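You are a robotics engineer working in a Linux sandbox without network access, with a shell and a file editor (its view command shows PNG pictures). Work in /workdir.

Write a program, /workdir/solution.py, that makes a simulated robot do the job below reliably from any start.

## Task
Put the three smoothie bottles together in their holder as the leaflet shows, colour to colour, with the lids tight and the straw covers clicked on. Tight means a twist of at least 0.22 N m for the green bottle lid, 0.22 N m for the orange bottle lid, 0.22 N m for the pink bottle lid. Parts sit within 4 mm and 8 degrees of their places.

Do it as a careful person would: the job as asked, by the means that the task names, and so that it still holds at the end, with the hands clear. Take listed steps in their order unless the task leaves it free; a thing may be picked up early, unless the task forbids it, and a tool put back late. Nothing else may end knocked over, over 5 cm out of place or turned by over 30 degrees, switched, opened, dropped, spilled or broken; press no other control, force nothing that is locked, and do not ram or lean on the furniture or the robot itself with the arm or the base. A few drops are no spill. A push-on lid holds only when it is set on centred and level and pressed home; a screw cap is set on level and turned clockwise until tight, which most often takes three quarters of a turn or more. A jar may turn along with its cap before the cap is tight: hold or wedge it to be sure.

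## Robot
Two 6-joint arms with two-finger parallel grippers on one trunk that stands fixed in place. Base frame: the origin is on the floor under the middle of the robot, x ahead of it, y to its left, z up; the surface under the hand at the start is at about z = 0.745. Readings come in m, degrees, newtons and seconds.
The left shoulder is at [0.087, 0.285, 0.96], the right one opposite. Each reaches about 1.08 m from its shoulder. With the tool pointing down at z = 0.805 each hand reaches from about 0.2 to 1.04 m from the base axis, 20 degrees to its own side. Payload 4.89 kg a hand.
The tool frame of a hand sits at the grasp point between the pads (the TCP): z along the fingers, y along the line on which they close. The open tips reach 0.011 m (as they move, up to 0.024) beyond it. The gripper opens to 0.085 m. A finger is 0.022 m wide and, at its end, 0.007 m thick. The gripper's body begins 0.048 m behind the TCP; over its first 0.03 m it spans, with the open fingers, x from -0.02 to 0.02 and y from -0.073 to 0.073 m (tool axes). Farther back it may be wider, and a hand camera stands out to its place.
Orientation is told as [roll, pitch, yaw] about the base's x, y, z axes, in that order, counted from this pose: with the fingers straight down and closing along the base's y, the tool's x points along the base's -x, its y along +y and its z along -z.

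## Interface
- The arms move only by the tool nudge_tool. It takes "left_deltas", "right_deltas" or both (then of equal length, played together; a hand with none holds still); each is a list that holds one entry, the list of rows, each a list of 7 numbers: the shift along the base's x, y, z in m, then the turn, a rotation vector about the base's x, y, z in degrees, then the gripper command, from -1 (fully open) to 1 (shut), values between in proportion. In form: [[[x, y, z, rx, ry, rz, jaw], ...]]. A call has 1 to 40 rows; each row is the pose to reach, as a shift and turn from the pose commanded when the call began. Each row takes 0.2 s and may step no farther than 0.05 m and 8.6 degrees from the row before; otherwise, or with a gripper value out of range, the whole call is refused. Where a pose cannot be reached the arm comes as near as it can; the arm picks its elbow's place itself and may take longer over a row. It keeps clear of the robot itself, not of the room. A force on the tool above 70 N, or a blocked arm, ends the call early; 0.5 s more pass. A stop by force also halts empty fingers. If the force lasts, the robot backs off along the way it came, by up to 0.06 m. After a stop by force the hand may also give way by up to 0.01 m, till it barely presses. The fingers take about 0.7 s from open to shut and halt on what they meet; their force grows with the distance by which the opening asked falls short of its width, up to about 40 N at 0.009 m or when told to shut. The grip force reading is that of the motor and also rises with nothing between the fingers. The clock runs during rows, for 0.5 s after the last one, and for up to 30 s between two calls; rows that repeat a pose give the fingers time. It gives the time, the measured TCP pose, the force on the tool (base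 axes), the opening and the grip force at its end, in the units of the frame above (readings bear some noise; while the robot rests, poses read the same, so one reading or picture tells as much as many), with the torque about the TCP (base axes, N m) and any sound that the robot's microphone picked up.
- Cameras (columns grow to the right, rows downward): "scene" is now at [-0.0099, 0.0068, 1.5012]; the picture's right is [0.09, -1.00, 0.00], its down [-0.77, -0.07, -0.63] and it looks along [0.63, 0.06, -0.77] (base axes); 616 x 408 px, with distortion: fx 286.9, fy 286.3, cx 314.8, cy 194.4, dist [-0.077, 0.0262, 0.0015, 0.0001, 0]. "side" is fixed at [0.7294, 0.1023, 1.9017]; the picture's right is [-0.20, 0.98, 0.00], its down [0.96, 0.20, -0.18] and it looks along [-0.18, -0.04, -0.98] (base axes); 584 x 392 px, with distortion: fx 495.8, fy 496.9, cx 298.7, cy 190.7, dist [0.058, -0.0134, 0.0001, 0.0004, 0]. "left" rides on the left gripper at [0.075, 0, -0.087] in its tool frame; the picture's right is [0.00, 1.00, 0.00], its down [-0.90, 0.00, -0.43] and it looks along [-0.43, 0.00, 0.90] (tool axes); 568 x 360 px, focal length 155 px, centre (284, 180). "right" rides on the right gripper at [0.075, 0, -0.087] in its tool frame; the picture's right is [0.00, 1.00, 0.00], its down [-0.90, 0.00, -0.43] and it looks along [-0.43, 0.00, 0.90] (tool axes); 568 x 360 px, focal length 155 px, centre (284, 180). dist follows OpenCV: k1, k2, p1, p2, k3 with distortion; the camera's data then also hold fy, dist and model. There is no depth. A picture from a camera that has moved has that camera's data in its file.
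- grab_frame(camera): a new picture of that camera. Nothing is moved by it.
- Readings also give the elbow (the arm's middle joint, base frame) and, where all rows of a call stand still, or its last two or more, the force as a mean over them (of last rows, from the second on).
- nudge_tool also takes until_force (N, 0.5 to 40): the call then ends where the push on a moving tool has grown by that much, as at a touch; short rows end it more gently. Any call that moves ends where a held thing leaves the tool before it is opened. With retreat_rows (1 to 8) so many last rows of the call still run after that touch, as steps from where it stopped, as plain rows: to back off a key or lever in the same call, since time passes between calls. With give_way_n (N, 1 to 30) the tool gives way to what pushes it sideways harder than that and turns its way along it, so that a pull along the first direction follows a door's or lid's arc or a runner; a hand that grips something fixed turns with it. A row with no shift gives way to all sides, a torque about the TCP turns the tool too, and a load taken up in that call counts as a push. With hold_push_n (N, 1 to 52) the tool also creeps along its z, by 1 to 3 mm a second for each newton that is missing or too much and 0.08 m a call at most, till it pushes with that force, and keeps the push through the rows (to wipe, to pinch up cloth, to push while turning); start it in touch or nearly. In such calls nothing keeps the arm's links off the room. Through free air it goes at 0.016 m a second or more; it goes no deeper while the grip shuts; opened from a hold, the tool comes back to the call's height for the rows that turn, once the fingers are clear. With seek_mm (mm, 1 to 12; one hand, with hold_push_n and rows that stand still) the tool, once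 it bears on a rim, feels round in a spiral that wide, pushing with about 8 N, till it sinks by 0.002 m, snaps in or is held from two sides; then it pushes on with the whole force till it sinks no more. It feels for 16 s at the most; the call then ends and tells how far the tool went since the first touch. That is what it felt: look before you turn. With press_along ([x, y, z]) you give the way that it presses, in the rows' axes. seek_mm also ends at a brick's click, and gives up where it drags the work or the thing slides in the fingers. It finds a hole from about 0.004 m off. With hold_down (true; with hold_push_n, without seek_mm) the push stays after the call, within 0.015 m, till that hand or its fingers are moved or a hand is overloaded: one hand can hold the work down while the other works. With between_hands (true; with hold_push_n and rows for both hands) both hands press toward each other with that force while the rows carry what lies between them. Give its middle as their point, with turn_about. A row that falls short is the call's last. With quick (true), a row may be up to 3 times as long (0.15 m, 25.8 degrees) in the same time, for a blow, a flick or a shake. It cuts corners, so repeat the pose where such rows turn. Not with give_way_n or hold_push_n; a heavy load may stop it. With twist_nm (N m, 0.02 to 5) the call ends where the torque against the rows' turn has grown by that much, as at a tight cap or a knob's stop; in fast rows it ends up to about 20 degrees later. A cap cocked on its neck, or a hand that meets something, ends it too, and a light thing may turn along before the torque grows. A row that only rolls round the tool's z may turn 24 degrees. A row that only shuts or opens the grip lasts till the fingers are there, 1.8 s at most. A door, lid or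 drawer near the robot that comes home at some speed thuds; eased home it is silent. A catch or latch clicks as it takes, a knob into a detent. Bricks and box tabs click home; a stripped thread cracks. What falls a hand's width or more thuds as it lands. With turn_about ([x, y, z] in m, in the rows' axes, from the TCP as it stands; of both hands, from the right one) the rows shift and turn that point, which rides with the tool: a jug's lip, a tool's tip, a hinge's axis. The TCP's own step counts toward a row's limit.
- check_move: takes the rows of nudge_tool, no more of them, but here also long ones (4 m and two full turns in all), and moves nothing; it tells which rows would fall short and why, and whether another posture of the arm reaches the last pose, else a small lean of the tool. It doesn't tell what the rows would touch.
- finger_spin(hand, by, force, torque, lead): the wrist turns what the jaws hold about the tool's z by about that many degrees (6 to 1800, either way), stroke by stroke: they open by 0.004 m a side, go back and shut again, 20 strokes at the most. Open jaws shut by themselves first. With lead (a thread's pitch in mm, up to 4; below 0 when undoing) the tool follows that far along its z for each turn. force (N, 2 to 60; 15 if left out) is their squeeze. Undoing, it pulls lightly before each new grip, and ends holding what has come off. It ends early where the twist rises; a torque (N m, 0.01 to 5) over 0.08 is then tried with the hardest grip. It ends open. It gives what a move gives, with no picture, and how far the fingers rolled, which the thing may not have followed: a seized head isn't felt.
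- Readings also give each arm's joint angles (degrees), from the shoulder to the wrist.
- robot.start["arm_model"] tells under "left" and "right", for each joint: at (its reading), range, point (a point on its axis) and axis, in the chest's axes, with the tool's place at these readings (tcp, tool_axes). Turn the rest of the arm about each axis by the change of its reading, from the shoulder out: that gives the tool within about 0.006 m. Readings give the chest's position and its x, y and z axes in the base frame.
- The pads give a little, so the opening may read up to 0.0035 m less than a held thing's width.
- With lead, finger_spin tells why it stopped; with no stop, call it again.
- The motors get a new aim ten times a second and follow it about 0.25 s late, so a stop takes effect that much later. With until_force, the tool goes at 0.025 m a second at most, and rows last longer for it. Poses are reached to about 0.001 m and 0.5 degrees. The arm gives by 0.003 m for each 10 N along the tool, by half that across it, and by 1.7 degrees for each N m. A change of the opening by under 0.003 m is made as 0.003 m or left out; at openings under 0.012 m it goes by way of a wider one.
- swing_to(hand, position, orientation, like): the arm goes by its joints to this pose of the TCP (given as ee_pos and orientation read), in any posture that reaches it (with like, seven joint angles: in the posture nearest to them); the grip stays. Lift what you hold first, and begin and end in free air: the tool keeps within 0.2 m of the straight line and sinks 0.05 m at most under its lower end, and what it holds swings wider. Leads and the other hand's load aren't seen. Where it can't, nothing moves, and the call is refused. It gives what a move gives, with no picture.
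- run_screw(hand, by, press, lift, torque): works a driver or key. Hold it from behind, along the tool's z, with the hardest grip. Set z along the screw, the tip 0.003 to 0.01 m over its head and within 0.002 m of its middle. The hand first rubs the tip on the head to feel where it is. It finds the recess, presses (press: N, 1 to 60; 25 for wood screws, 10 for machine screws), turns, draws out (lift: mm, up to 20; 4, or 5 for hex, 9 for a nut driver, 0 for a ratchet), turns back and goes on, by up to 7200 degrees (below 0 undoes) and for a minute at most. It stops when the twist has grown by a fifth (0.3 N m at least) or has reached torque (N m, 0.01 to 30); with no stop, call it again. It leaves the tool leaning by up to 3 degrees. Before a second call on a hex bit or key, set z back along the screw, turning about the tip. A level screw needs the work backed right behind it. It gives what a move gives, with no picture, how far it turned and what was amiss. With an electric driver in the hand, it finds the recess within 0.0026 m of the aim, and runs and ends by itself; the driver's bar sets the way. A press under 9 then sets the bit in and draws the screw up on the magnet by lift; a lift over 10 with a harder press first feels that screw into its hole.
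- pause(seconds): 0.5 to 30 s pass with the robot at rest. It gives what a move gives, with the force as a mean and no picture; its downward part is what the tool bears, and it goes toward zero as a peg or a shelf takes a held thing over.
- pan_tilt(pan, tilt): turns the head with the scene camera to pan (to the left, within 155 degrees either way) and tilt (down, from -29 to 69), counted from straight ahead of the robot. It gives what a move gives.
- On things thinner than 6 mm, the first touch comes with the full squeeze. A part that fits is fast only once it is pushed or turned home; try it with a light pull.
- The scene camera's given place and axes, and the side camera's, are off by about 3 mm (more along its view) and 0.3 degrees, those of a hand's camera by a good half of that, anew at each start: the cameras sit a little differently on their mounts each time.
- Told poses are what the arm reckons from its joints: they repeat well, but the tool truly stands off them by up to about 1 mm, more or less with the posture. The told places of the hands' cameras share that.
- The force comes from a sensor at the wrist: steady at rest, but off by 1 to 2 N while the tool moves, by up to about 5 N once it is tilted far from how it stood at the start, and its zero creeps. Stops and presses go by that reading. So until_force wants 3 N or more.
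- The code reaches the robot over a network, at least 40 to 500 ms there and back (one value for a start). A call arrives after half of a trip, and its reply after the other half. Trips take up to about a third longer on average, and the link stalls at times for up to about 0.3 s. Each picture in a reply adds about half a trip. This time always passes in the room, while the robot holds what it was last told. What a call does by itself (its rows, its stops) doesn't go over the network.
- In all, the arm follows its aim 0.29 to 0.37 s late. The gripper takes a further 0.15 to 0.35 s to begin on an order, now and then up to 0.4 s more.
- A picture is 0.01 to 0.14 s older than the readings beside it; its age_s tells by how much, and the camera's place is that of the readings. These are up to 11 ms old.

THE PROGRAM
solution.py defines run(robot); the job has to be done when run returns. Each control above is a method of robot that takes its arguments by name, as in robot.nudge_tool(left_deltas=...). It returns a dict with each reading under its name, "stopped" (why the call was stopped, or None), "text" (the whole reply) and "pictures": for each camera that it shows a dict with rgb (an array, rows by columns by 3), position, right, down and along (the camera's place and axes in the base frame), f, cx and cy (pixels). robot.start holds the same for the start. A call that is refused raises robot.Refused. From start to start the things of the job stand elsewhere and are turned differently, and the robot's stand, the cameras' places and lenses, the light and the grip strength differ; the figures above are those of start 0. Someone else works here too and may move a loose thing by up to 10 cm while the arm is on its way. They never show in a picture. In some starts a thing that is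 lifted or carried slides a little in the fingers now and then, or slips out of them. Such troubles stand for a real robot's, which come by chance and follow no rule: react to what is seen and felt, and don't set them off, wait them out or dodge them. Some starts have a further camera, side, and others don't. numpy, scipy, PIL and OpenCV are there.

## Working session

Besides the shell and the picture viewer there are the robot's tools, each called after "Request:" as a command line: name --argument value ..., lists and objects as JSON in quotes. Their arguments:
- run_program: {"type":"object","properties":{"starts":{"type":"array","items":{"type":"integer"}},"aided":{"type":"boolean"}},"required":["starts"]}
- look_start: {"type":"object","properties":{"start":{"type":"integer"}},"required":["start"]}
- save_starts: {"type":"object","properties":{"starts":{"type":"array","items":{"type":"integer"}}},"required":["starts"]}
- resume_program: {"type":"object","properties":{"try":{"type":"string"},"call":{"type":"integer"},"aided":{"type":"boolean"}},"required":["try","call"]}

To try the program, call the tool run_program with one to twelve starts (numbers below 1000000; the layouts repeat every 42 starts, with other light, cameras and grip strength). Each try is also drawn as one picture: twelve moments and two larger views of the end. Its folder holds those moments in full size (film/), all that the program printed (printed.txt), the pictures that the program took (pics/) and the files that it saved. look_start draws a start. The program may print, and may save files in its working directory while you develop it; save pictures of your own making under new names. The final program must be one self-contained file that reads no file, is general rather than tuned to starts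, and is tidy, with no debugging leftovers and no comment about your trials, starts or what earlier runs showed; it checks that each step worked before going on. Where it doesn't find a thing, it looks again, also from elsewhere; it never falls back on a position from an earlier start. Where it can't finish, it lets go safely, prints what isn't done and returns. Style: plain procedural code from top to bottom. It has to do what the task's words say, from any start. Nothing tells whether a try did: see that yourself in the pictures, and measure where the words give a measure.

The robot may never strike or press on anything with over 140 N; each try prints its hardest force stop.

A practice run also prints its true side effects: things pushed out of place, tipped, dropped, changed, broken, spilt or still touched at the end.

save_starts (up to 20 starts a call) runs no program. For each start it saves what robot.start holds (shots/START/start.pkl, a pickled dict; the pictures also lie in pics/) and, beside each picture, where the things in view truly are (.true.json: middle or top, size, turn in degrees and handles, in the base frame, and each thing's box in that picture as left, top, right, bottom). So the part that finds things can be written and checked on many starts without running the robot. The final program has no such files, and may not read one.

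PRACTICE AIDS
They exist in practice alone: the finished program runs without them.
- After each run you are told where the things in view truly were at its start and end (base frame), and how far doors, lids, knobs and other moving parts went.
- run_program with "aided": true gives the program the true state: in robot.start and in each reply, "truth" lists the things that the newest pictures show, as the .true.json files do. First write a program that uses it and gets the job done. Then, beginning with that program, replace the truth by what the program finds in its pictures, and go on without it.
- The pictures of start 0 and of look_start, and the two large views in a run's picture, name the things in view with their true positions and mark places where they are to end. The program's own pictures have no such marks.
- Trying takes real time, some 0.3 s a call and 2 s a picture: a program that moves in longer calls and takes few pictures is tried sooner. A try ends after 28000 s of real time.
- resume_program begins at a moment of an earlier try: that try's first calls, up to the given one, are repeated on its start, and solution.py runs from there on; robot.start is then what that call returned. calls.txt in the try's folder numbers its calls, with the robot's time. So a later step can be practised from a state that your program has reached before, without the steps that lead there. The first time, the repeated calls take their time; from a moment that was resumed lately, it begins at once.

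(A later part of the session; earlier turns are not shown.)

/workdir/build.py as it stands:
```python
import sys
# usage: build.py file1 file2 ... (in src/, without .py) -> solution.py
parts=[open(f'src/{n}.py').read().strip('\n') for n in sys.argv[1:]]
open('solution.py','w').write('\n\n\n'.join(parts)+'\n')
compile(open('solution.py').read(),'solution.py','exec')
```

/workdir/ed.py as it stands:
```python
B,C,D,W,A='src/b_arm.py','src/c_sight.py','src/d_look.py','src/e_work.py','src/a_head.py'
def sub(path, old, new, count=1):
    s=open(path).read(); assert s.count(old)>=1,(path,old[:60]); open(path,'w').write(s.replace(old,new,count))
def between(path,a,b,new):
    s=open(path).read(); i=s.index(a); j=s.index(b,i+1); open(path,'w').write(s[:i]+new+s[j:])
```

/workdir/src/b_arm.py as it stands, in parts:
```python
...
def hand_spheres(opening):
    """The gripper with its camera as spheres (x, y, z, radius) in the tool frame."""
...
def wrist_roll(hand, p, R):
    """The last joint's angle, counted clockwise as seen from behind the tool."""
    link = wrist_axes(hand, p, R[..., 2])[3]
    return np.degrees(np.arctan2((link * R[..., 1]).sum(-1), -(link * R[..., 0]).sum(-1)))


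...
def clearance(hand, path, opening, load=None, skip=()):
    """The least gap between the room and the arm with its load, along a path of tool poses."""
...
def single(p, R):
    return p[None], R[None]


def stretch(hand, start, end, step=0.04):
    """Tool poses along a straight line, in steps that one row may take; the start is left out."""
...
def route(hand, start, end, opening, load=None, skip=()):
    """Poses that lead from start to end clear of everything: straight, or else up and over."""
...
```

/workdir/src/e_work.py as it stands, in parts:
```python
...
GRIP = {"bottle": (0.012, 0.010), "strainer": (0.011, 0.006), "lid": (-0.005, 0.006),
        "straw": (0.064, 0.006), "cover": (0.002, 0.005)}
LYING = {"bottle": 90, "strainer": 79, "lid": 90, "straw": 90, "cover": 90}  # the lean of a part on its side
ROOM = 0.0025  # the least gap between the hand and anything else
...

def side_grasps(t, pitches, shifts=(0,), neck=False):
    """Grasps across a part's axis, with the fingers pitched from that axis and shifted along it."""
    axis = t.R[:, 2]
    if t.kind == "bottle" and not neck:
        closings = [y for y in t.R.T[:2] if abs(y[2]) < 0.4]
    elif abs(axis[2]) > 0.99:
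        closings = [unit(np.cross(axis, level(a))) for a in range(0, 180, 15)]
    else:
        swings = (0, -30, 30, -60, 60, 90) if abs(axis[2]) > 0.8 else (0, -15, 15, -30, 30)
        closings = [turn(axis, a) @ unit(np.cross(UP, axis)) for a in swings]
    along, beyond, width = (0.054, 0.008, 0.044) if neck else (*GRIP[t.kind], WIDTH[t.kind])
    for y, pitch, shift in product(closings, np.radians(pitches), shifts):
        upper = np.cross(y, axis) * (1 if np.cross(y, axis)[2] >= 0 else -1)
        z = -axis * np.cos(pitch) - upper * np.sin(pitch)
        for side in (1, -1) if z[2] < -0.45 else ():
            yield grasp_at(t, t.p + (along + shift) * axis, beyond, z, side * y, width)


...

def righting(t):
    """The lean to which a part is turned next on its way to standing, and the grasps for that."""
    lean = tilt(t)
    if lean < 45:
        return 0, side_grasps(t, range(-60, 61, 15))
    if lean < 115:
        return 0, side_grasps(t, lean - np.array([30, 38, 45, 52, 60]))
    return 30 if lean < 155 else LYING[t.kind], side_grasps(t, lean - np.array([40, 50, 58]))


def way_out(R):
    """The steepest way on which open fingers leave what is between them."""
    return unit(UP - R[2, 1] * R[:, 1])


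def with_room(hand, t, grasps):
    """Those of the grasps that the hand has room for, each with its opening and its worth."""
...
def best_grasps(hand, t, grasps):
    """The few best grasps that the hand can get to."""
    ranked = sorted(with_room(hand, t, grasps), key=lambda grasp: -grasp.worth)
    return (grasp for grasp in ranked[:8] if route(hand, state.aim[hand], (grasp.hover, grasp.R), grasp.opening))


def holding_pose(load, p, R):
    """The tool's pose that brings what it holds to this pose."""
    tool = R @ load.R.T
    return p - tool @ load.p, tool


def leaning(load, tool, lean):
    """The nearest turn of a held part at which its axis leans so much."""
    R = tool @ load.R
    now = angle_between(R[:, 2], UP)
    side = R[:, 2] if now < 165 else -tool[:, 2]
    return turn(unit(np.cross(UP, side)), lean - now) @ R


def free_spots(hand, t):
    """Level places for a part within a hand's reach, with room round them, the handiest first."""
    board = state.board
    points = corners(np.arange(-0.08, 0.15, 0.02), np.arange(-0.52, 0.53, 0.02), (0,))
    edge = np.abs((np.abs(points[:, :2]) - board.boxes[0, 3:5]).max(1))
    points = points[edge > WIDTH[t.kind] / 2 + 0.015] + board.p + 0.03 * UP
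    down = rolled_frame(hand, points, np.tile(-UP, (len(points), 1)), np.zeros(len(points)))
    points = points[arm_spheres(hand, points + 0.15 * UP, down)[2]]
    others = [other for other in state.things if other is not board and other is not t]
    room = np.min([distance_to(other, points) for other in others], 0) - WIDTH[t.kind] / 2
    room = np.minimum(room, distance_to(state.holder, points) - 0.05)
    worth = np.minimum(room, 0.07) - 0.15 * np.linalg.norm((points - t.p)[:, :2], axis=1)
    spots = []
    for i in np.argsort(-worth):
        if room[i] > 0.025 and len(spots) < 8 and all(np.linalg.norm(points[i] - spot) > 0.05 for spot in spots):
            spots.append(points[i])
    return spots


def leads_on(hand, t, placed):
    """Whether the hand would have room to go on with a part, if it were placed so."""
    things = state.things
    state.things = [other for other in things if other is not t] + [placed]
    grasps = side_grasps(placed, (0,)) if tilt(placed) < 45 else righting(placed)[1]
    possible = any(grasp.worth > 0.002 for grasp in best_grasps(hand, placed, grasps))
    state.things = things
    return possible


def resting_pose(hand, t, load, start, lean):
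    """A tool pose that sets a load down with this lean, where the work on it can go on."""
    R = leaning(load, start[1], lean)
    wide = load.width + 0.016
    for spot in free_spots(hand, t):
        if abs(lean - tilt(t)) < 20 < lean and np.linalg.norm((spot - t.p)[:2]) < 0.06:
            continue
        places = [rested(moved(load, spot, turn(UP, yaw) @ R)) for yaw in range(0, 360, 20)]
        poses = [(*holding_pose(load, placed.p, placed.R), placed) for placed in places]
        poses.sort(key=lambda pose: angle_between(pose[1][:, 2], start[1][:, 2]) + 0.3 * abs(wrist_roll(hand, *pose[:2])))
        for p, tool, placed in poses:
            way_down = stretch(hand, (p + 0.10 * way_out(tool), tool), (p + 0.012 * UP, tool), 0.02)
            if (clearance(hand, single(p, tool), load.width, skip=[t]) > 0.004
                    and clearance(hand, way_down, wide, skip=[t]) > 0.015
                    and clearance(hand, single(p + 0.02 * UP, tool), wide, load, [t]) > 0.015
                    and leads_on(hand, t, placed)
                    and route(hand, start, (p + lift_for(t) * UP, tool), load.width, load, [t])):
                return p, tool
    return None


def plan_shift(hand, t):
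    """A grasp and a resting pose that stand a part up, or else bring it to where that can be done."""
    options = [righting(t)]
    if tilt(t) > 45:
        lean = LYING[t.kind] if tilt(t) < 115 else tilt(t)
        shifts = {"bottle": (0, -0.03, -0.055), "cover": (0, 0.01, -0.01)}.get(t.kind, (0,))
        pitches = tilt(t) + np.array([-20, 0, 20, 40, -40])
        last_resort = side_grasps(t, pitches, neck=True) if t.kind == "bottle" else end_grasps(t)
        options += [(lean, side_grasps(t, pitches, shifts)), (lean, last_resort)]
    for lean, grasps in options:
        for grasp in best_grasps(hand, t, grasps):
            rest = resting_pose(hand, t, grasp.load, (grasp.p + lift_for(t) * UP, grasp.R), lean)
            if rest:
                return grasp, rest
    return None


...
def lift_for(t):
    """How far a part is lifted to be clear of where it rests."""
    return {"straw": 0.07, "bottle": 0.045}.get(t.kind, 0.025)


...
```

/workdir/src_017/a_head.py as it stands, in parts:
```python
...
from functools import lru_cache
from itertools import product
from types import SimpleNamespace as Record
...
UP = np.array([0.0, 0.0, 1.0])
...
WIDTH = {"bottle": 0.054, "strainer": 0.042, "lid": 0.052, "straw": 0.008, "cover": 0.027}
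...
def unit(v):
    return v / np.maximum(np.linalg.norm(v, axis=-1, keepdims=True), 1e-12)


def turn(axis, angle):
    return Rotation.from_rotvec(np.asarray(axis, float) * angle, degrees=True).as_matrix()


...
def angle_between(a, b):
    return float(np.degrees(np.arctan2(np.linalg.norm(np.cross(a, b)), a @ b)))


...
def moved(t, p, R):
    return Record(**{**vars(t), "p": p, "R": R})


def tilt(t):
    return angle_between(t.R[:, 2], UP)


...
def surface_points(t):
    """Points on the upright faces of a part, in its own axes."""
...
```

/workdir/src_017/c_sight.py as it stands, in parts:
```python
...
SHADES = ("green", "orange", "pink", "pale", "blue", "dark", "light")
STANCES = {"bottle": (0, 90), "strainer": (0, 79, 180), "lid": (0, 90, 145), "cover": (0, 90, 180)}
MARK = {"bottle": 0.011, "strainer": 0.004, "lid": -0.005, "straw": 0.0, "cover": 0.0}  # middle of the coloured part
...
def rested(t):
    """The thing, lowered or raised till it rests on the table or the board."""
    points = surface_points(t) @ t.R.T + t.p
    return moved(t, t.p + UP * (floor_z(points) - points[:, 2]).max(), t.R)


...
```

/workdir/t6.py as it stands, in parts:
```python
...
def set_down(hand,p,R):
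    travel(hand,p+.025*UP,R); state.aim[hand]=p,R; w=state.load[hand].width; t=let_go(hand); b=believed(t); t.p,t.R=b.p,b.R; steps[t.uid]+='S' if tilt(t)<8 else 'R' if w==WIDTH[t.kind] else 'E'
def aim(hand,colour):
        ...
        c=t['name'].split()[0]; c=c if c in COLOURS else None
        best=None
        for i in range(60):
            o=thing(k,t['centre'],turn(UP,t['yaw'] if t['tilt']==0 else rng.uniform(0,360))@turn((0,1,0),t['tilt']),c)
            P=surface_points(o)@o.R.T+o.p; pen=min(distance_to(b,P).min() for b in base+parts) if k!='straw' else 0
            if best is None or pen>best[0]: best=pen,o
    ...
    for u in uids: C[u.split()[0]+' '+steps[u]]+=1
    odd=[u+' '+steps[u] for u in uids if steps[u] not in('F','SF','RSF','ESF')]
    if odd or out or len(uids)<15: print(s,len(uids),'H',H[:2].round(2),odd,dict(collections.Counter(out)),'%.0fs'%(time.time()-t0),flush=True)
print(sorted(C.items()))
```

View /workdir/v/a.png

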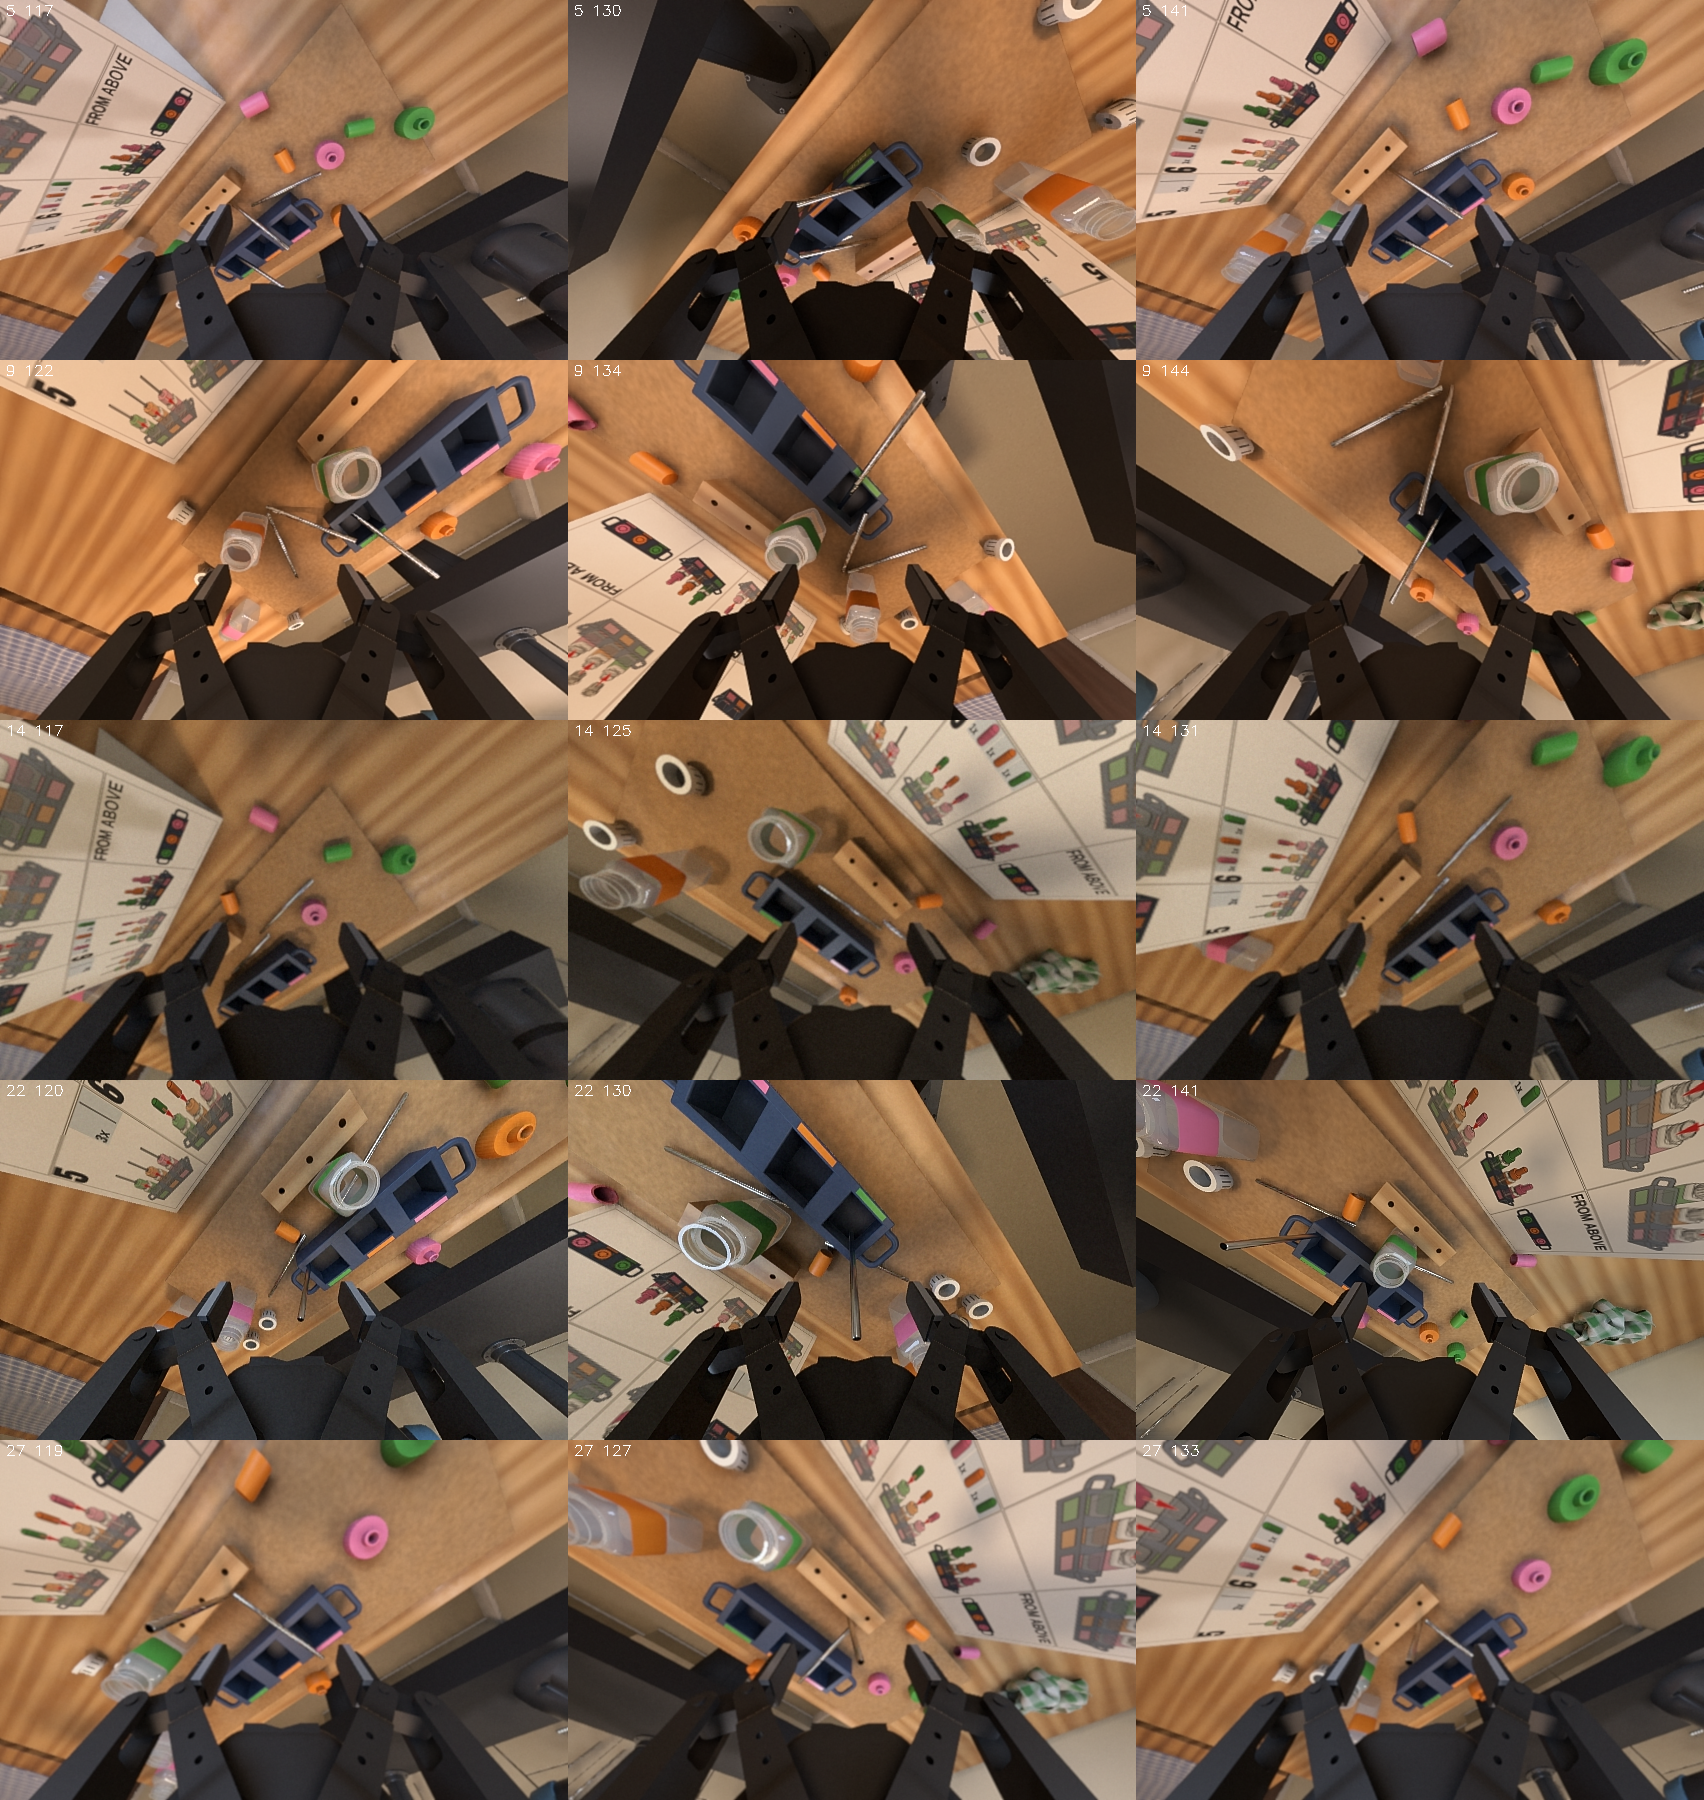

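```bash
cd /workdir && python - <<'E'
s=open('t6.py').read()
s=s.replace("        best=None\n","        best=None\n        if os.environ.get('FLIP') and k in('cover','strainer','lid') and rng.random()<.5: t['tilt']=145 if k=='lid' else 180\n")
s=s.replace("            P=surface_points(o)","            o=o if k=='straw' else rested(o)\n            P=surface_points(o)")
s=s.replace("if steps[u] not in('F','SF','RSF','ESF')","if steps[u] not in('F','SF','RSF','ESF','RRSF')")
open('t6.py','w').write(s)
E
(FLIP=1 python t6.py 1 0 1 2 3 4 5 6 7 > /tmp/a.txt & FLIP=1 python t6.py 1 8 9 10 11 12 13 14 15 >/tmp/b.txt; wait); cat /tmp/a.txt /tmp/b.txt
```

```text
0 15 H [0.56 0.02] ['strainer None [0.239 0.319] tilt 180 ', 'straw None [ 0.145 -0.055] tilt 0 ', 'lid pink [-0.005 -0.219] tilt 0 ', 'cover pink [ 0.24  -0.309] tilt 90 '] {'SETBACK advance strainer pink there is no room to take the strainer': 10} 63s
1 15 H [0.56 0.12] ['straw None [0.145 0.   ] tilt 0 ', 'cover green [ 0.037 -0.302] tilt 180 RRRRRRRRRRRRRRRRRRRRRRRRR', 'lid orange [-0.031 -0.219] tilt 145 RRRRRRRRRRRRRRRRRRRRRRRRR', 'cover orange [0.087 0.134] tilt 90 '] {} 116s
2 15 H [ 0.56 -0.08] ['strainer None [-0.11   0.297] tilt 180 ', 'straw None [0.145 0.055] tilt 0 ', 'strainer None [0.041 0.411] tilt 79 ', 'straw None [0.145 0.   ] tilt 0 ', 'strainer None [-0.041  0.328] tilt 180 ', 'straw None [ 0.145 -0.055] tilt 0 ', 'lid green [-0.023 -0.244] tilt 0 ', 'cover green [ 0.185 -0.343] tilt 90 ', 'lid orange [-0.134 -0.17 ] tilt 145 ', 'cover orange [0.176 0.099] tilt 90 ', 'lid pink [ 0.088 -0.164] tilt 0 S', 'cover pink [ 0.242 -0.266] tilt 90 '] {'hemmed in lid pink': 1, 'SETBACK advance strainer green there is no room to take the strainer': 10, 'SETBACK advance strainer orange there is no room to take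 the strainer': 10, 'SETBACK advance strainer pink there is no room to take the strainer': 10} 24s
3 15 H [0.41 0.07] ['strainer None [-0.01   0.293] tilt 180 ', 'straw None [0.145 0.055] tilt 0 ', 'strainer None [0.073 0.409] tilt 180 ', 'straw None [0.145 0.   ] tilt 0 ', 'strainer None [0.189 0.235] tilt 180 ', 'straw None [ 0.145 -0.055] tilt 0 ', 'lid green [ 0.055 -0.302] tilt 0 ', 'cover green [ 0.075 -0.371] tilt 90 ', 'lid orange [-0.128 -0.043] tilt 145 ', 'cover orange [ 0.12  -0.122] tilt 180 ', 'lid pink [ 0.198 -0.336] tilt 145 ', 'cover pink [ 0.249 -0.243] tilt 180 '] {'hemmed in strainer None': 1, 'SETBACK next_step there is no room to take the strainer': 1, 'SETBACK advance strainer green there is no room to take the strainer': 10, 'SETBACK advance strainer orange there is no room to take the strainer': 10, 'SETBACK advance strainer pink there is no room to take the strainer': 10} 25s
4 15 H [0.46 0.07] ['strainer None [0.093 0.42 ] tilt 0 ', 'straw None [0.145 0.055] tilt 0 ', 'strainer None [-0.032  0.418] tilt 79 ', 'straw None [0.145 0.   ] tilt 0 ', 'strainer None [-0.102  0.296] tilt 180 ', 'straw None [ 0.145 -0.055] tilt 0 ', 'lid green [-0.092 -0.283] tilt 0 ', 'cover green [ 0.122 -0.34 ] tilt 90 ', 'lid orange [-0.136 -0.011] tilt 16 ', 'cover orange [ 0.1  -0.12] tilt 180 ', 'lid pink [-0.137 -0.142] tilt 16 ', 'cover pink [ 0.187 -0.215] tilt 180 '] {'SETBACK advance strainer green there is no room to take the strainer': 10, 'SETBACK advance strainer orange there is no room to take the strainer': 10, 'SETBACK advance strainer pink there is no room to take the strainer': 10} 23s
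5 15 H [ 0.46 -0.03] ['lid green [-0.008 -0.373] tilt 145 RRRRRSF', 'cover orange [ 0.103 -0.146] tilt 180 RRRRRRRRRRRRRRRRRRRRRRRRR', 'cover pink [ 0.202 -0.202] tilt 180 RRRRRRRRRRRRRRRRRRRRRRRRR'] {} 158s
6 15 H [ 0.56 -0.03] ['strainer None [-0.134  0.343] tilt 24 ', 'straw None [0.145 0.055] tilt 0 ', 'strainer None [-0.138  0.235] tilt 180 ', 'straw None [0.145 0.   ] tilt 0 ', 'strainer None [0.035 0.368] tilt 0 ', 'straw None [ 0.145 -0.055] tilt 0 ', 'lid green [ 0.011 -0.422] tilt 145 ', 'cover green [ 0.03  -0.292] tilt 180 ', 'lid orange [-0.125 -0.049] tilt 145 ', 'cover orange [ 0.154 -0.133] tilt 180 ', 'lid pink [ 0.218 -0.33 ] tilt 145 ', 'cover pink [ 0.194 -0.232] tilt 180 '] {'hemmed in strainer None': 1, 'SETBACK next_step there is no room to take the strainer': 1, 'SETBACK advance strainer green there is no room to take the strainer': 10, 'SETBACK advance strainer orange there is no room to take the strainer': 10, 'SETBACK advance strainer pink there is no room to take the strainer': 10} 32s
7 15 H [0.56 0.02] ['strainer None [-0.008  0.408] tilt 79 ', 'straw None [0.145 0.   ] tilt 0 ', 'strainer None [-0.074  0.32 ] tilt 180 ', 'straw None [ 0.145 -0.055] tilt 0 ', 'cover green [ 0.025 -0.409] tilt 180 RRRRRRRRRRRRRRRRRRRRRRRRR', 'lid orange [-0.137 -0.172] tilt 145 ', 'cover orange [ 0.09  -0.066] tilt 180 ', 'lid pink [ 0.05  -0.235] tilt 0 ', 'cover pink [ 0.191 -0.255] tilt 90 '] {'SETBACK advance strainer orange there is no room to take the strainer': 10, 'SETBACK advance strainer pink there is no room to take the strainer': 10} 95s
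[('bottle F', 16), ('bottle RSF', 2), ('bottle SF', 6), ('cover ', 16), ('cover ESF', 1), ('cover RRRRRRRRRRRRRRRRRRRRRRRRR', 4), ('cover SF', 3), ('lid ', 14), ('lid F', 4), ('lid RRRRRRRRRRRRRRRRRRRRRRRRR', 1), ('lid RRRRRSF', 1), ('lid RRSF', 1), ('lid RSF', 1), ('lid S', 1), ('lid SF', 1), ('strainer ', 15), ('strainer F', 7), ('strainer SF', 2), ('straw ', 16), ('straw F', 8)]
8 15 H [0.46 0.07] ['strainer None [0.025 0.377] tilt 0 ', 'straw None [0.145 0.055] tilt 0 ', 'straw None [0.145 0.   ] tilt 0 ', 'strainer None [-0.101  0.359] tilt 180 ', 'lid green [-0.051 -0.39 ] tilt 145 ', 'cover green [ 0.125 -0.402] tilt 180 ', 'lid orange [-0.105 -0.147] tilt 0 ', 'cover orange [ 0.18  -0.045] tilt 90 '] {'SETBACK advance strainer green there is no room to take the strainer': 10, 'SETBACK advance strainer orange there is no room to take the strainer': 10} 11s
10 15 H [0.41 0.02] ['cover orange [ 0.079 -0.065] tilt 180 RRRRRRRRRRRRRRRRRRRRRRRRR'] {} 72s
11 15 H [ 0.46 -0.03] ['strainer None [0.037 0.231] tilt 180 ', 'straw None [0.145 0.055] tilt 0 ', 'strainer None [-0.136  0.238] tilt 0 ', 'straw None [0.145 0.   ] tilt 0 ', 'strainer None [-0.103  0.371] tilt 0 ', 'straw None [ 0.145 -0.055] tilt 0 ', 'lid green [-0.004 -0.422] tilt 0 ', 'cover green [ 0.09  -0.337] tilt 180 ', 'lid orange [-0.135 -0.271] tilt 17 ', 'cover orange [ 0.069 -0.054] tilt 180 ', 'lid pink [-0.109 -0.069] tilt 0 ', 'cover pink [ 0.201 -0.24 ] tilt 180 '] {'hemmed in strainer None': 1, 'SETBACK next_step there is no room to take the strainer': 1, 'SETBACK advance strainer green there is no room to take the strainer': 10, 'SETBACK advance strainer orange there is no room to take the strainer': 10, 'SETBACK advance strainer pink there is no room to take the strainer': 10} 20s
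12 15 H [0.51 0.02] ['strainer None [-0.139  0.23 ] tilt 180 ', 'straw None [0.145 0.055] tilt 0 ', 'strainer None [0.135 0.312] tilt 0 ', 'straw None [0.145 0.   ] tilt 0 ', 'strainer None [-0.045  0.336] tilt 180 ', 'straw None [ 0.145 -0.055] tilt 0 ', 'lid green [ 0.03 -0.36] tilt 0 ', 'cover green [ 0.114 -0.358] tilt 180 ', 'lid orange [-0.133 -0.291] tilt 18 ', 'cover orange [-0.088 -0.156] tilt 90 ', 'lid pink [ 0.076 -0.216] tilt 0 ', 'cover pink [ 0.206 -0.311] tilt 90 '] {'hemmed in strainer None': 1, 'SETBACK next_step there is no room to take the strainer': 1, 'SETBACK advance strainer green there is no room to take the strainer': 10, 'SETBACK advance strainer orange there is no room to take the strainer': 10, 'SETBACK advance strainer pink there is no room to take the strainer': 10} 14s
13 15 H [ 0.61 -0.03] ['strainer None [0.144 0.254] tilt 180 ', 'straw None [0.145 0.055] tilt 0 ', 'strainer None [0.222 0.294] tilt 180 ', 'straw None [0.145 0.   ] tilt 0 ', 'strainer None [0.016 0.336] tilt 180 ', 'straw None [ 0.145 -0.055] tilt 0 ', 'lid green [ 0.114 -0.374] tilt 145 ', 'cover green [ 0.09  -0.287] tilt 180 ', 'lid orange [-0.133 -0.246] tilt 145 ', 'cover orange [0.095 0.009] tilt 180 ', 'lid pink [ 0.05  -0.235] tilt 145 ', 'cover pink [ 0.199 -0.292] tilt 89 '] {'SETBACK advance strainer green there is no room to take the strainer': 10, 'SETBACK advance strainer orange there is no room to take the strainer': 10, 'SETBACK advance strainer pink there is no room to take the strainer': 10} 25s
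14 15 H [ 0.51 -0.03] ['strainer None [0.14  0.348] tilt 0 ', 'straw None [0.145 0.055] tilt 0 ', 'strainer None [0.053 0.305] tilt 180 ', 'straw None [0.145 0.   ] tilt 0 ', 'strainer None [-0.108  0.359] tilt 0 ', 'straw None [ 0.145 -0.055] tilt 0 ', 'lid green [ 0.026 -0.399] tilt 17 ', 'cover green [ 0.121 -0.325] tilt 90 ', 'lid orange [-0.139 -0.215] tilt 145 ', 'cover orange [ 0.193 -0.111] tilt 180 ', 'lid pink [ 0.055 -0.218] tilt 145 ', 'cover pink [ 0.242 -0.273] tilt 90 '] {'SETBACK advance strainer green there is no room to take the strainer': 10, 'SETBACK advance strainer orange there is no room to take the strainer': 10, 'SETBACK advance strainer pink there is no room to take the strainer': 10} 14s
15 15 H [0.51 0.02] ['cover green [-0.107 -0.299] tilt 180 RRRRRRRRRRRRRRRRRRRRRRRRR', 'cover orange [ 0.123 -0.106] tilt 180 RRRRRRRRRRRRRRRRRRRRRRRRR', 'cover pink [ 0.172 -0.226] tilt 180 RRRRRRRRRRRRRRRRRRRRRRRRR'] {} 214s
[('bottle F', 18), ('bottle RSF', 1), ('bottle SF', 5), ('cover ', 14), ('cover RRRRRRRRRRRRRRRRRRRRRRRRR', 4), ('cover RRSF', 1), ('cover SF', 5), ('lid ', 14), ('lid F', 2), ('lid RRSF', 2), ('lid RSF', 1), ('lid SF', 5), ('strainer ', 14), ('strainer F', 7), ('strainer SF', 3), ('straw ', 14), ('straw F', 10)]
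```

```bash
cd /workdir && python - <<'E'
exec(open('/workdir/ed.py').read())
sub(W,'''LYING = {''','''SLIM = {"bottle": (0.054, 0.008, 0.044), "strainer": (-0.009, 0.006, 0.034)}  # the same and the width, for neck and basket
LYING = {''')
sub(W,"shifts=(0,), neck=False):","shifts=(0,), slim=False):")
sub(W,'if t.kind == "bottle" and not neck:','if t.kind == "bottle" and not slim:')
sub(W,"(0.054, 0.008, 0.044) if neck else (*GRIP[t.kind], WIDTH[t.kind])","SLIM[t.kind] if slim else (*GRIP[t.kind], WIDTH[t.kind])")
between(W,"def righting(t):","def way_out(R):",'''def leaning(load, tool, lean):
    """The nearest turn of a held part at which its axis leans so much."""
    R = tool @ load.R
    now = angle_between(R[:, 2], UP)
    side = R[:, 2] if now < 165 else -tool[:, 2]
    return turn(unit(np.cross(UP, side)), lean - now) @ R


def can_rest(grasp, lean):
    """Whether the hand stays clear of a surface on which it sets its load down with this lean."""
    load = grasp.load
    R = leaning(load, grasp.R, lean)
    up = (R @ load.R.T)[2]
    spheres = hand_spheres(load.width)
    lowest = ((spheres[:, :3] - load.p) @ up - spheres[:, 3]).min()
    return up[2] < -0.3 and lowest > (surface_points(load) @ R[2]).min() + 0.0045


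def rightings(t):
    """The leans to which a part may be turned next on its way to standing, each with the grasps for that."""
    lean = tilt(t)
    pitches = range(-60, 61, 15) if lean < 45 else lean - np.array([30, 38, 45, 52, 60])
    grasps = [*side_grasps(t, pitches, slim=t.kind == "strainer" and lean > 115)]
    goals = (0,) if lean < 115 else (30, LYING[t.kind])
    return [(goal, [grasp for grasp in grasps if can_rest(grasp, goal)]) for goal in goals]


''')
s=open(W).read(); i=s.index("def leaning",s.index("def holding_pose")); j=s.index("def free_spots"); open(W,'w').write(s[:i]+s[j:])
sub(W,"grasps = side_grasps(placed, (0,)) if tilt(placed) < 45 else righting(placed)[1]","grasps = side_grasps(placed, (0,)) if tilt(placed) < 45 else rightings(placed)[-1][1]")
sub(W,"options = [righting(t)]","options = rightings(t)")
sub(W,"side_grasps(t, pitches, neck=True)","side_grasps(t, pitches, slim=True)")
sub(W,"side_grasps(t, pitches, shifts)), (lean, last_resort)]","side_grasps(t, pitches, shifts, t.kind == \"strainer\" and lean > 115)), (lean, last_resort)]")
sub(W,'''    grasps = [*side_grasps(t, pitches, slim=t.kind == "strainer" and lean > 115)]
    goals = (0,) if lean < 115 else (30, LYING[t.kind])
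    return [(goal, [grasp for grasp in grasps if can_rest(grasp, goal)]) for goal in goals]
''','''    goals = (0,) if lean < 115 else (30, LYING[t.kind])
    return [(goal, [grasp for grasp in side_grasps(t, pitches) if can_rest(grasp, goal)]) for goal in goals]
''')
sub(W,"side_grasps(t, pitches, shifts, t.kind == \"strainer\" and lean > 115))","side_grasps(t, pitches, shifts))")
sub(W,'''    along, beyond, width = SLIM[t.kind] if slim else''','''    slim |= t.kind == "strainer" and tilt(t) > 115
    along, beyond, width = SLIM[t.kind] if slim else''')
sub(C,'"lid": (0, 90, 145)','"lid": (0, 90, 145, 180)')
s=open('t6.py').read()
s=s.replace("t['tilt']=145 if k=='lid' else 180","t['tilt']=rng.choice([145,145,180]) if k=='lid' else 180")
s=s.replace("'R' if w==WIDTH[t.kind] else 'E'","'R' if w==WIDTH[t.kind] or w==.034 else 'E'")
s=s.replace("odd=[u+' '+steps[u] for u in uids if steps[u] not in('F','SF','RSF','ESF','RRSF')]","odd=[u+' '+steps[u] for u in uids if steps[u] not in('F','SF','RSF','ESF','RRSF') and (steps[u] or any(u.split()[0] in o for o in out))]")
open('t6.py','w').write(s)
E
(FLIP=1 python t6.py 1 0 1 2 3 4 5 6 7 > /tmp/a.txt & FLIP=1 python t6.py 1 8 9 10 11 12 13 14 15 >/tmp/b.txt; wait); cat /tmp/a.txt /tmp/b.txt
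```

```text
Still running in the background as job /tmp/bash_jobs.1000/5306dc60f902 (pid 6655).
```

```bash
cat /tmp/a.txt /tmp/b.txt; ps aux | grep t6 | head
```

```text
agent     6920  0.0  0.0   4320  2644 ?        S    20:00   0:00 grep t6
```

```bash
cd /workdir && pkill -f t6.py; sleep 1; cat > /tmp/f.py <<'E'
import faulthandler,sys; faulthandler.dump_traceback_later(60,exit=True)
sys.path.insert(0,'/workdir'); sys.argv=['t6.py','1','0']
exec(compile(open('t6.py').read(),'t6','exec'))
E
FLIP=1 python /tmp/f.py
```

```text
Timeout (0:01:00)!
Thread 0x00007f57bfaca780 (most recent call first):
  File "a_head", line 68 in unit
  <invalid frame>
```

```bash
cd /workdir && cat > /tmp/f.py <<'E'
import sys,signal,traceback,cProfile,pstats
sys.path.insert(0,'/workdir'); sys.argv=['t6.py','1','0']
def h(s,f): traceback.print_stack(f); print(out[-3:],dict(steps)); raise SystemExit
signal.signal(signal.SIGALRM,h); signal.alarm(60)
pr=cProfile.Profile(); pr.enable()
try: exec(compile(open('t6.py').read(),'t6','exec'))
finally: pr.disable(); pstats.Stats(pr).sort_stats('cumtime').print_stats(18)
E
FLIP=1 python /tmp/f.py 2>&1 | cut -c1-220 | head -70
```

```text
  File "/tmp/f.py", line 6, in <module>
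    try: exec(compile(open('t6.py').read(),'t6','exec'))
  File "t6", line 52, in <module>
  File "e_work", line 641, in make_room
  File "e_work", line 213, in hemmed_in
  File "e_work", line 213, in <genexpr>
  File "e_work", line 176, in plan_shift
  File "e_work", line 157, in resting_pose
  File "b_arm", line 113, in clearance
    c = c.reshape(-1, n).repeat(nrep, 0)
[] {'bottle green [0.154 0.119] tilt 0': 'SF', 'bottle orange [0.072 0.476] tilt 90': 'SF', 'bottle pink [0.121 0.422] tilt 0': 'F'}
         62838905 function calls (62183154 primitive calls) in 60.000 seconds

   Ordered by: cumulative time
   List reduced from 2328 to 18 due to restriction <18>

   ncalls  tottime  percall  cumtime  percall filename:lineno(function)
    399/1    0.003    0.000   59.999   59.999 {built-in method builtins.exec}
        1    0.001    0.001   59.999   59.999 t6:1(<module>)
        9    0.001    0.000   58.644    6.516 e_work:165(plan_shift)
445033/12117    0.149    0.000   58.303    0.005 {built-in method builtins.any}
        2    0.000    0.000   58.271   29.136 e_work:637(make_room)
        7    0.000    0.000   58.271    8.324 e_work:205(hemmed_in)
       13    0.000    0.000   58.270    4.482 e_work:213(<genexpr>)
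       21    0.022    0.001   53.854    2.564 e_work:144(resting_pose)
       42    0.002    0.000   49.488    1.178 e_work:134(leads_on)
      369    0.186    0.001   44.882    0.122 b_arm:161(route)
       91    0.002    0.000   44.065    0.484 e_work:106(<genexpr>)
       50    0.000    0.000   43.559    0.871 e_work:139(<genexpr>)
    29876    8.490    0.000   40.427    0.001 b_arm:103(clearance)
    21905    0.060    0.000   40.307    0.002 b_arm:167(clear)
37082/25688    0.022    0.000   39.405    0.002 {built-in method builtins.all}
    38020    0.027    0.000   39.371    0.001 b_arm:181(<genexpr>)
   192006    2.275    0.000   18.478    0.000 b_arm:36(wrist_axes)
    43617    2.432    0.000   17.680    0.000 b_arm:61(arm_spheres)
```

```bash
cd /workdir && python - <<'E'
exec(open('/workdir/ed.py').read())
sub(W,"for grasp in best_grasps(hand, placed, grasps))","for grasp in with_room(hand, placed, grasps))")
sub(W,'''                    and leads_on(hand, t, placed)
                    and route(hand, start, (p + lift_for(t) * UP, tool), load.width, load, [t])):
                return p, tool
''','''                    and leads_on(hand, t, placed)):
                if route(hand, start, (p + lift_for(t) * UP, tool), load.width, load, [t]):
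                    return p, tool
                break
''')
E
(FLIP=1 timeout 500 python t6.py 1 0 1 2 3 4 5 6 7 > /tmp/a.txt & FLIP=1 timeout 500 python t6.py 1 8 9 10 11 12 13 14 15 >/tmp/b.txt; wait); cat /tmp/a.txt /tmp/b.txt
```

```text
(no output)
```

```bash
cd /workdir && sed -i 's/signal.alarm(60)/signal.alarm(100)/' /tmp/f.py && FLIP=1 python /tmp/f.py 2>&1 | cut -c1-420 | head -70
```

```text
[('bottle F', 1), ('bottle SF', 2), ('cover ESF', 1), ('cover SF', 2), ('lid F', 2), ('lid SF', 1), ('strainer F', 2), ('strainer RSF', 1), ('straw F', 3)]
         28844838 function calls (28491965 primitive calls) in 24.649 seconds

   Ordered by: cumulative time
   List reduced from 2291 to 18 due to restriction <18>

   ncalls  tottime  percall  cumtime  percall filename:lineno(function)
    399/1    0.003    0.000   24.648   24.648 {built-in method builtins.exec}
        1    0.001    0.001   24.648   24.648 t6:1(<module>)
       18    0.002    0.000   17.723    0.985 e_work:166(plan_shift)
    13022    3.748    0.000   17.461    0.001 b_arm:103(clearance)
246684/116904    0.095    0.000   13.284    0.000 {built-in method builtins.any}
        5    0.000    0.000   13.168    2.634 e_work:638(make_room)
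        9    0.000    0.000   13.167    1.463 e_work:206(hemmed_in)
       18    0.001    0.000   13.166    0.731 e_work:214(<genexpr>)
        5    0.000    0.000   11.096    2.219 e_work:625(assemble)
       24    0.000    0.000   11.094    0.462 e_work:613(attempt)
       24    0.000    0.000   11.026    0.459 e_work:604(advance)
       24    0.001    0.000   11.025    0.459 e_work:552(next_step)
     1124    0.030    0.000    9.268    0.008 e_work:85(with_room)
568033/361735    0.162    0.000    9.255    0.000 {built-in method builtins.sorted}
       45    0.000    0.000    9.152    0.203 e_work:103(best_grasps)
    22996    1.125    0.000    8.621    0.000 b_arm:61(arm_spheres)
       42    0.037    0.001    8.409    0.200 e_work:144(resting_pose)
    72344    0.816    0.000    6.748    0.000 b_arm:36(wrist_axes)
```

```bash
cd /workdir && sed -i "s/    if odd or out or len(uids)<15: print/    if odd or out or len(uids)<15 or time.time()-t0>40: print/" t6.py && sed -i "s/sys.argv=\['t6.py','1','0'\]/sys.argv=['t6.py']+sys.argv[1:]/; s/signal.alarm(100)/signal.alarm(150)/; s/print_stats(18)/print_stats(9)/" /tmp/f.py && (FLIP=1 python /tmp/f.py 1 1 2 3 > /tmp/a.txt 2>&1 & FLIP=1 python /tmp/f.py 1 8 9 10 > /tmp/b.txt 2>&1; wait); cut -c1-620 /tmp/a.txt /tmp/b.txt
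```

```text
  File "/tmp/f.py", line 6, in <module>
    try: exec(compile(open('t6.py').read(),'t6','exec'))
  File "t6", line 52, in <module>
  File "e_work", line 644, in make_room
  File "e_work", line 618, in attempt
  File "e_work", line 570, in next_step
  File "e_work", line 177, in plan_shift
  File "e_work", line 159, in resting_pose
  File "e_work", line 138, in leads_on
  File "e_work", line 77, in rightings
  File "e_work", line 33, in side_grasps
    return moveaxis(cp, -1, axisc)
    destination = normalize_axis_tuple(destination, a.ndim, 'destination')
    axis = [operator.index(axis)]
['hemmed in cover green'] {}
         245548375 function calls (245295742 primitive calls) in 150.002 seconds

   Ordered by: cumulative time
   List reduced from 2304 to 9 due to restriction <9>

   ncalls  tottime  percall  cumtime  percall filename:lineno(function)
    399/1    0.003    0.000  150.001  150.001 {built-in method builtins.exec}
        1    0.001    0.001  150.001  150.001 t6:1(<module>)
        1    0.000    0.000  149.602  149.602 e_work:638(make_room)
        4    0.002    0.000  149.534   37.383 e_work:166(plan_shift)
       18    0.034    0.002  142.945    7.941 e_work:144(resting_pose)
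     1447    0.352    0.000  135.068    0.093 e_work:72(rightings)
     1444    0.015    0.000  134.773    0.093 e_work:134(leads_on)
178937/51649    0.068    0.000   99.943    0.002 {built-in method builtins.any}
        2    0.000    0.000   99.914   49.957 e_work:206(hemmed_in)


  File "/tmp/f.py", line 6, in <module>
    try: exec(compile(open('t6.py').read(),'t6','exec'))
  File "t6", line 52, in <module>
  File "e_work", line 642, in make_room
  File "e_work", line 214, in hemmed_in
  File "e_work", line 214, in <genexpr>
  File "e_work", line 177, in plan_shift
  File "e_work", line 159, in resting_pose
  File "e_work", line 138, in leads_on
  File "e_work", line 77, in rightings
  File "e_work", line 36, in side_grasps
  File "e_work", line 13, in grasp_at
  File "a_head", line 96, in frame
    def _cross_dispatcher(a, b, axisa=None, axisb=None, axisc=None, axis=None):
['hemmed in cover orange', 'SETBACK next_step there is no room to take the cover'] {'bottle green [0.096 0.051] tilt 0': 'SF', 'bottle orange [0.13 0.25] tilt 0': 'F', 'bottle pink [0.091 0.452] tilt 90': 'SF'}
         248222284 function calls (248029034 primitive calls) in 150.005 seconds

   Ordered by: cumulative time
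   List reduced from 2331 to 9 due to restriction <9>

   ncalls  tottime  percall  cumtime  percall filename:lineno(function)
        2    0.001    0.000  259.758  129.879 e_work:638(make_room)
       16    0.031    0.002  173.081   10.818 e_work:144(resting_pose)
        1    0.000    0.000  150.004  150.004 t6:1(<module>)
       11    0.000    0.000  148.406   13.491 e_work:166(plan_shift)
        5    0.000    0.000  147.737   29.547 e_work:206(hemmed_in)
143057/17166    0.055    0.000  147.465    0.009 {built-in method builtins.any}
       11    0.000    0.000  147.446   13.404 e_work:214(<genexpr>)
     1475    0.016    0.000  147.223    0.100 e_work:134(leads_on)
     1481    0.348    0.000  137.464    0.093 e_work:72(rightings)
```

```bash
cd /workdir && python - <<'E'
exec(open('/workdir/ed.py').read())
between(W,"def resting_pose(hand, t, load, start, lean):","def plan_shift",'''def room_to_rest(hand, t, load, p, R):
    """Whether the hand can come down to a pose with its load, open there and leave."""
    wide = load.width + 0.016
    way_down = stretch(hand, (p + 0.10 * way_out(R), R), (p + 0.013 * UP, R), 0.02)
    return (clearance(hand, single(p, R), load.width, skip=[t]) > ROOM
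            and clearance(hand, way_down, wide, skip=[t]) > 0.015
            and clearance(hand, single(p + 0.02 * UP, R), wide, load, [t]) > 0.015)


def resting_pose(hand, t, load, start, lean):
    """A tool pose that sets a load down with this lean, where the work on it can go on."""
    R = leaning(load, start[1], lean)
    for spot in free_spots(hand, t):
        if abs(lean - tilt(t)) < 20 < lean and np.linalg.norm((spot - t.p)[:2]) < 0.06:
            continue
        places = [rested(moved(load, spot, turn(UP, yaw) @ R)) for yaw in range(0, 360, 20)]
        poses = [holding_pose(load, placed.p, placed.R) for placed in places]
        poses.sort(key=lambda pose: angle_between(pose[1][:, 2], start[1][:, 2]) + 0.3 * abs(wrist_roll(hand, *pose)))
        for p, tool in islice((pose for pose in poses if room_to_rest(hand, t, load, *pose)), 4):
            if (leads_on(hand, t, moved(load, p + tool @ load.p, tool @ load.R))
                    and route(hand, start, (p + lift_for(t) * UP, tool), load.width, load, [t])):
                return p, tool
    return None


''')
sub(W,".min() + 0.0045",".min() + ROOM")
sub(A,"from itertools import product","from itertools import islice, product")
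E
(FLIP=1 timeout 560 python t6.py 1 0 1 2 3 4 5 6 7 > /tmp/a.txt & FLIP=1 timeout 560 python t6.py 1 8 9 10 11 12 13 14 15 >/tmp/b.txt; wait); cut -c1-600 /tmp/a.txt /tmp/b.txt
```

```text
1 15 H [0.56 0.12] ['lid orange [-0.031 -0.219] tilt 180 RRRRRRRRRRRRRRRRRRRRRRRRR'] {} 169s
2 15 H [ 0.56 -0.08] [] {'hemmed in lid pink': 1} 17s
3 15 H [0.41 0.07] ['lid pink [ 0.198 -0.336] tilt 180 RRRRRRRRRRRRRRRRRRRRRRRRR'] {} 163s
5 15 H [ 0.46 -0.03] ['lid pink [ 0.05  -0.235] tilt 180 RRRRRRRRRRRRRRRRRRRRRRRRR'] {} 159s
8 15 H [0.46 0.07] ['lid green [-0.051 -0.39 ] tilt 145 RRRRSF'] {} 25s
9 15 H [0.46 0.02] ['lid green [-0.052 -0.351] tilt 145 RRRRRRRRRRRRRRRRRRRRRRRRR'] {} 116s
10 15 H [0.41 0.02] ['lid pink [ 0.015 -0.234] tilt 180 RRRRRRRRRRRRRRRRRRRRRRRRR'] {} 166s
13 15 H [ 0.61 -0.03] ['lid green [ 0.114 -0.374] tilt 145 RRRRSF'] {} 29s
14 15 H [ 0.51 -0.03] ['lid orange [-0.139 -0.215] tilt 145 RRRRRRRRRRRRRRRRRRRRRRRRR', 'lid pink [ 0.055 -0.218] tilt 145 RRRSF'] {} 139s
[('bottle F', 18), ('bottle SF', 6), ('cover ', 3), ('cover RRSF', 4), ('cover RSF', 13), ('cover SF', 4), ('lid F', 8), ('lid RRRRRRRRRRRRRRRRRRRRRRRRR', 3), ('lid RRRRSF', 2), ('lid RRRSF', 1), ('lid RSF', 1), ('lid SF', 9), ('strainer F', 13), ('strainer RSF', 8), ('strainer SF', 3), ('straw ', 3), ('straw F', 21)]
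```

```bash
cd /workdir && python - <<'E'
exec(open('/workdir/ed.py').read())
sub(W,'''    goals = (0,) if lean < 115 else (30, LYING[t.kind])
    return [(goal, [grasp for grasp in side_grasps(t, pitches) if can_rest(grasp, goal)]) for goal in goals]
''','''    grasps = [*side_grasps(t, pitches, (0.004 if t.kind == "lid" else 0,))]
    goals = (0,) if lean < 115 else (30, LYING[t.kind])
    return [(goal, [grasp for grasp in grasps if can_rest(grasp, goal)]) for goal in goals]
''')
s=open('t6.py').read()
s=s.replace("t['tilt']=rng.choice([145,145,180]) if k=='lid' else 180","t['tilt']=rng.choice([90,145,145,180]) if k=='lid' else 180")
open('t6.py','w').write(s)
E
(FLIP=1 timeout 560 python t6.py 1 0 1 2 3 4 5 6 7 16 17 18 19 > /tmp/a.txt & FLIP=1 timeout 560 python t6.py 1 8 9 10 11 12 13 14 15 20 21 22 23 >/tmp/b.txt; wait); cut -c1-600 /tmp/a.txt /tmp/b.txt
```

```text
[('bottle ESF', 1), ('bottle F', 25), ('bottle RSF', 2), ('bottle SF', 8), ('cover ESF', 2), ('cover RRSF', 1), ('cover RSF', 20), ('cover SF', 13), ('lid F', 15), ('lid RRSF', 4), ('lid RSF', 10), ('lid SF', 7), ('strainer F', 15), ('strainer RSF', 13), ('strainer SF', 8), ('straw F', 36)]
[('bottle F', 26), ('bottle SF', 10), ('cover RRSF', 5), ('cover RSF', 23), ('cover SF', 8), ('lid F', 14), ('lid RRSF', 1), ('lid RSF', 5), ('lid SF', 16), ('strainer F', 17), ('strainer RSF', 14), ('strainer SF', 5), ('straw F', 36)]
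```

```bash
cd /workdir && python build.py a_head b_arm c_sight d_look e_work dev_log && (nohup python t6.py 7 $(seq 0 41) > /tmp/a.txt 2>&1 &)
```

```text
(no output)
```

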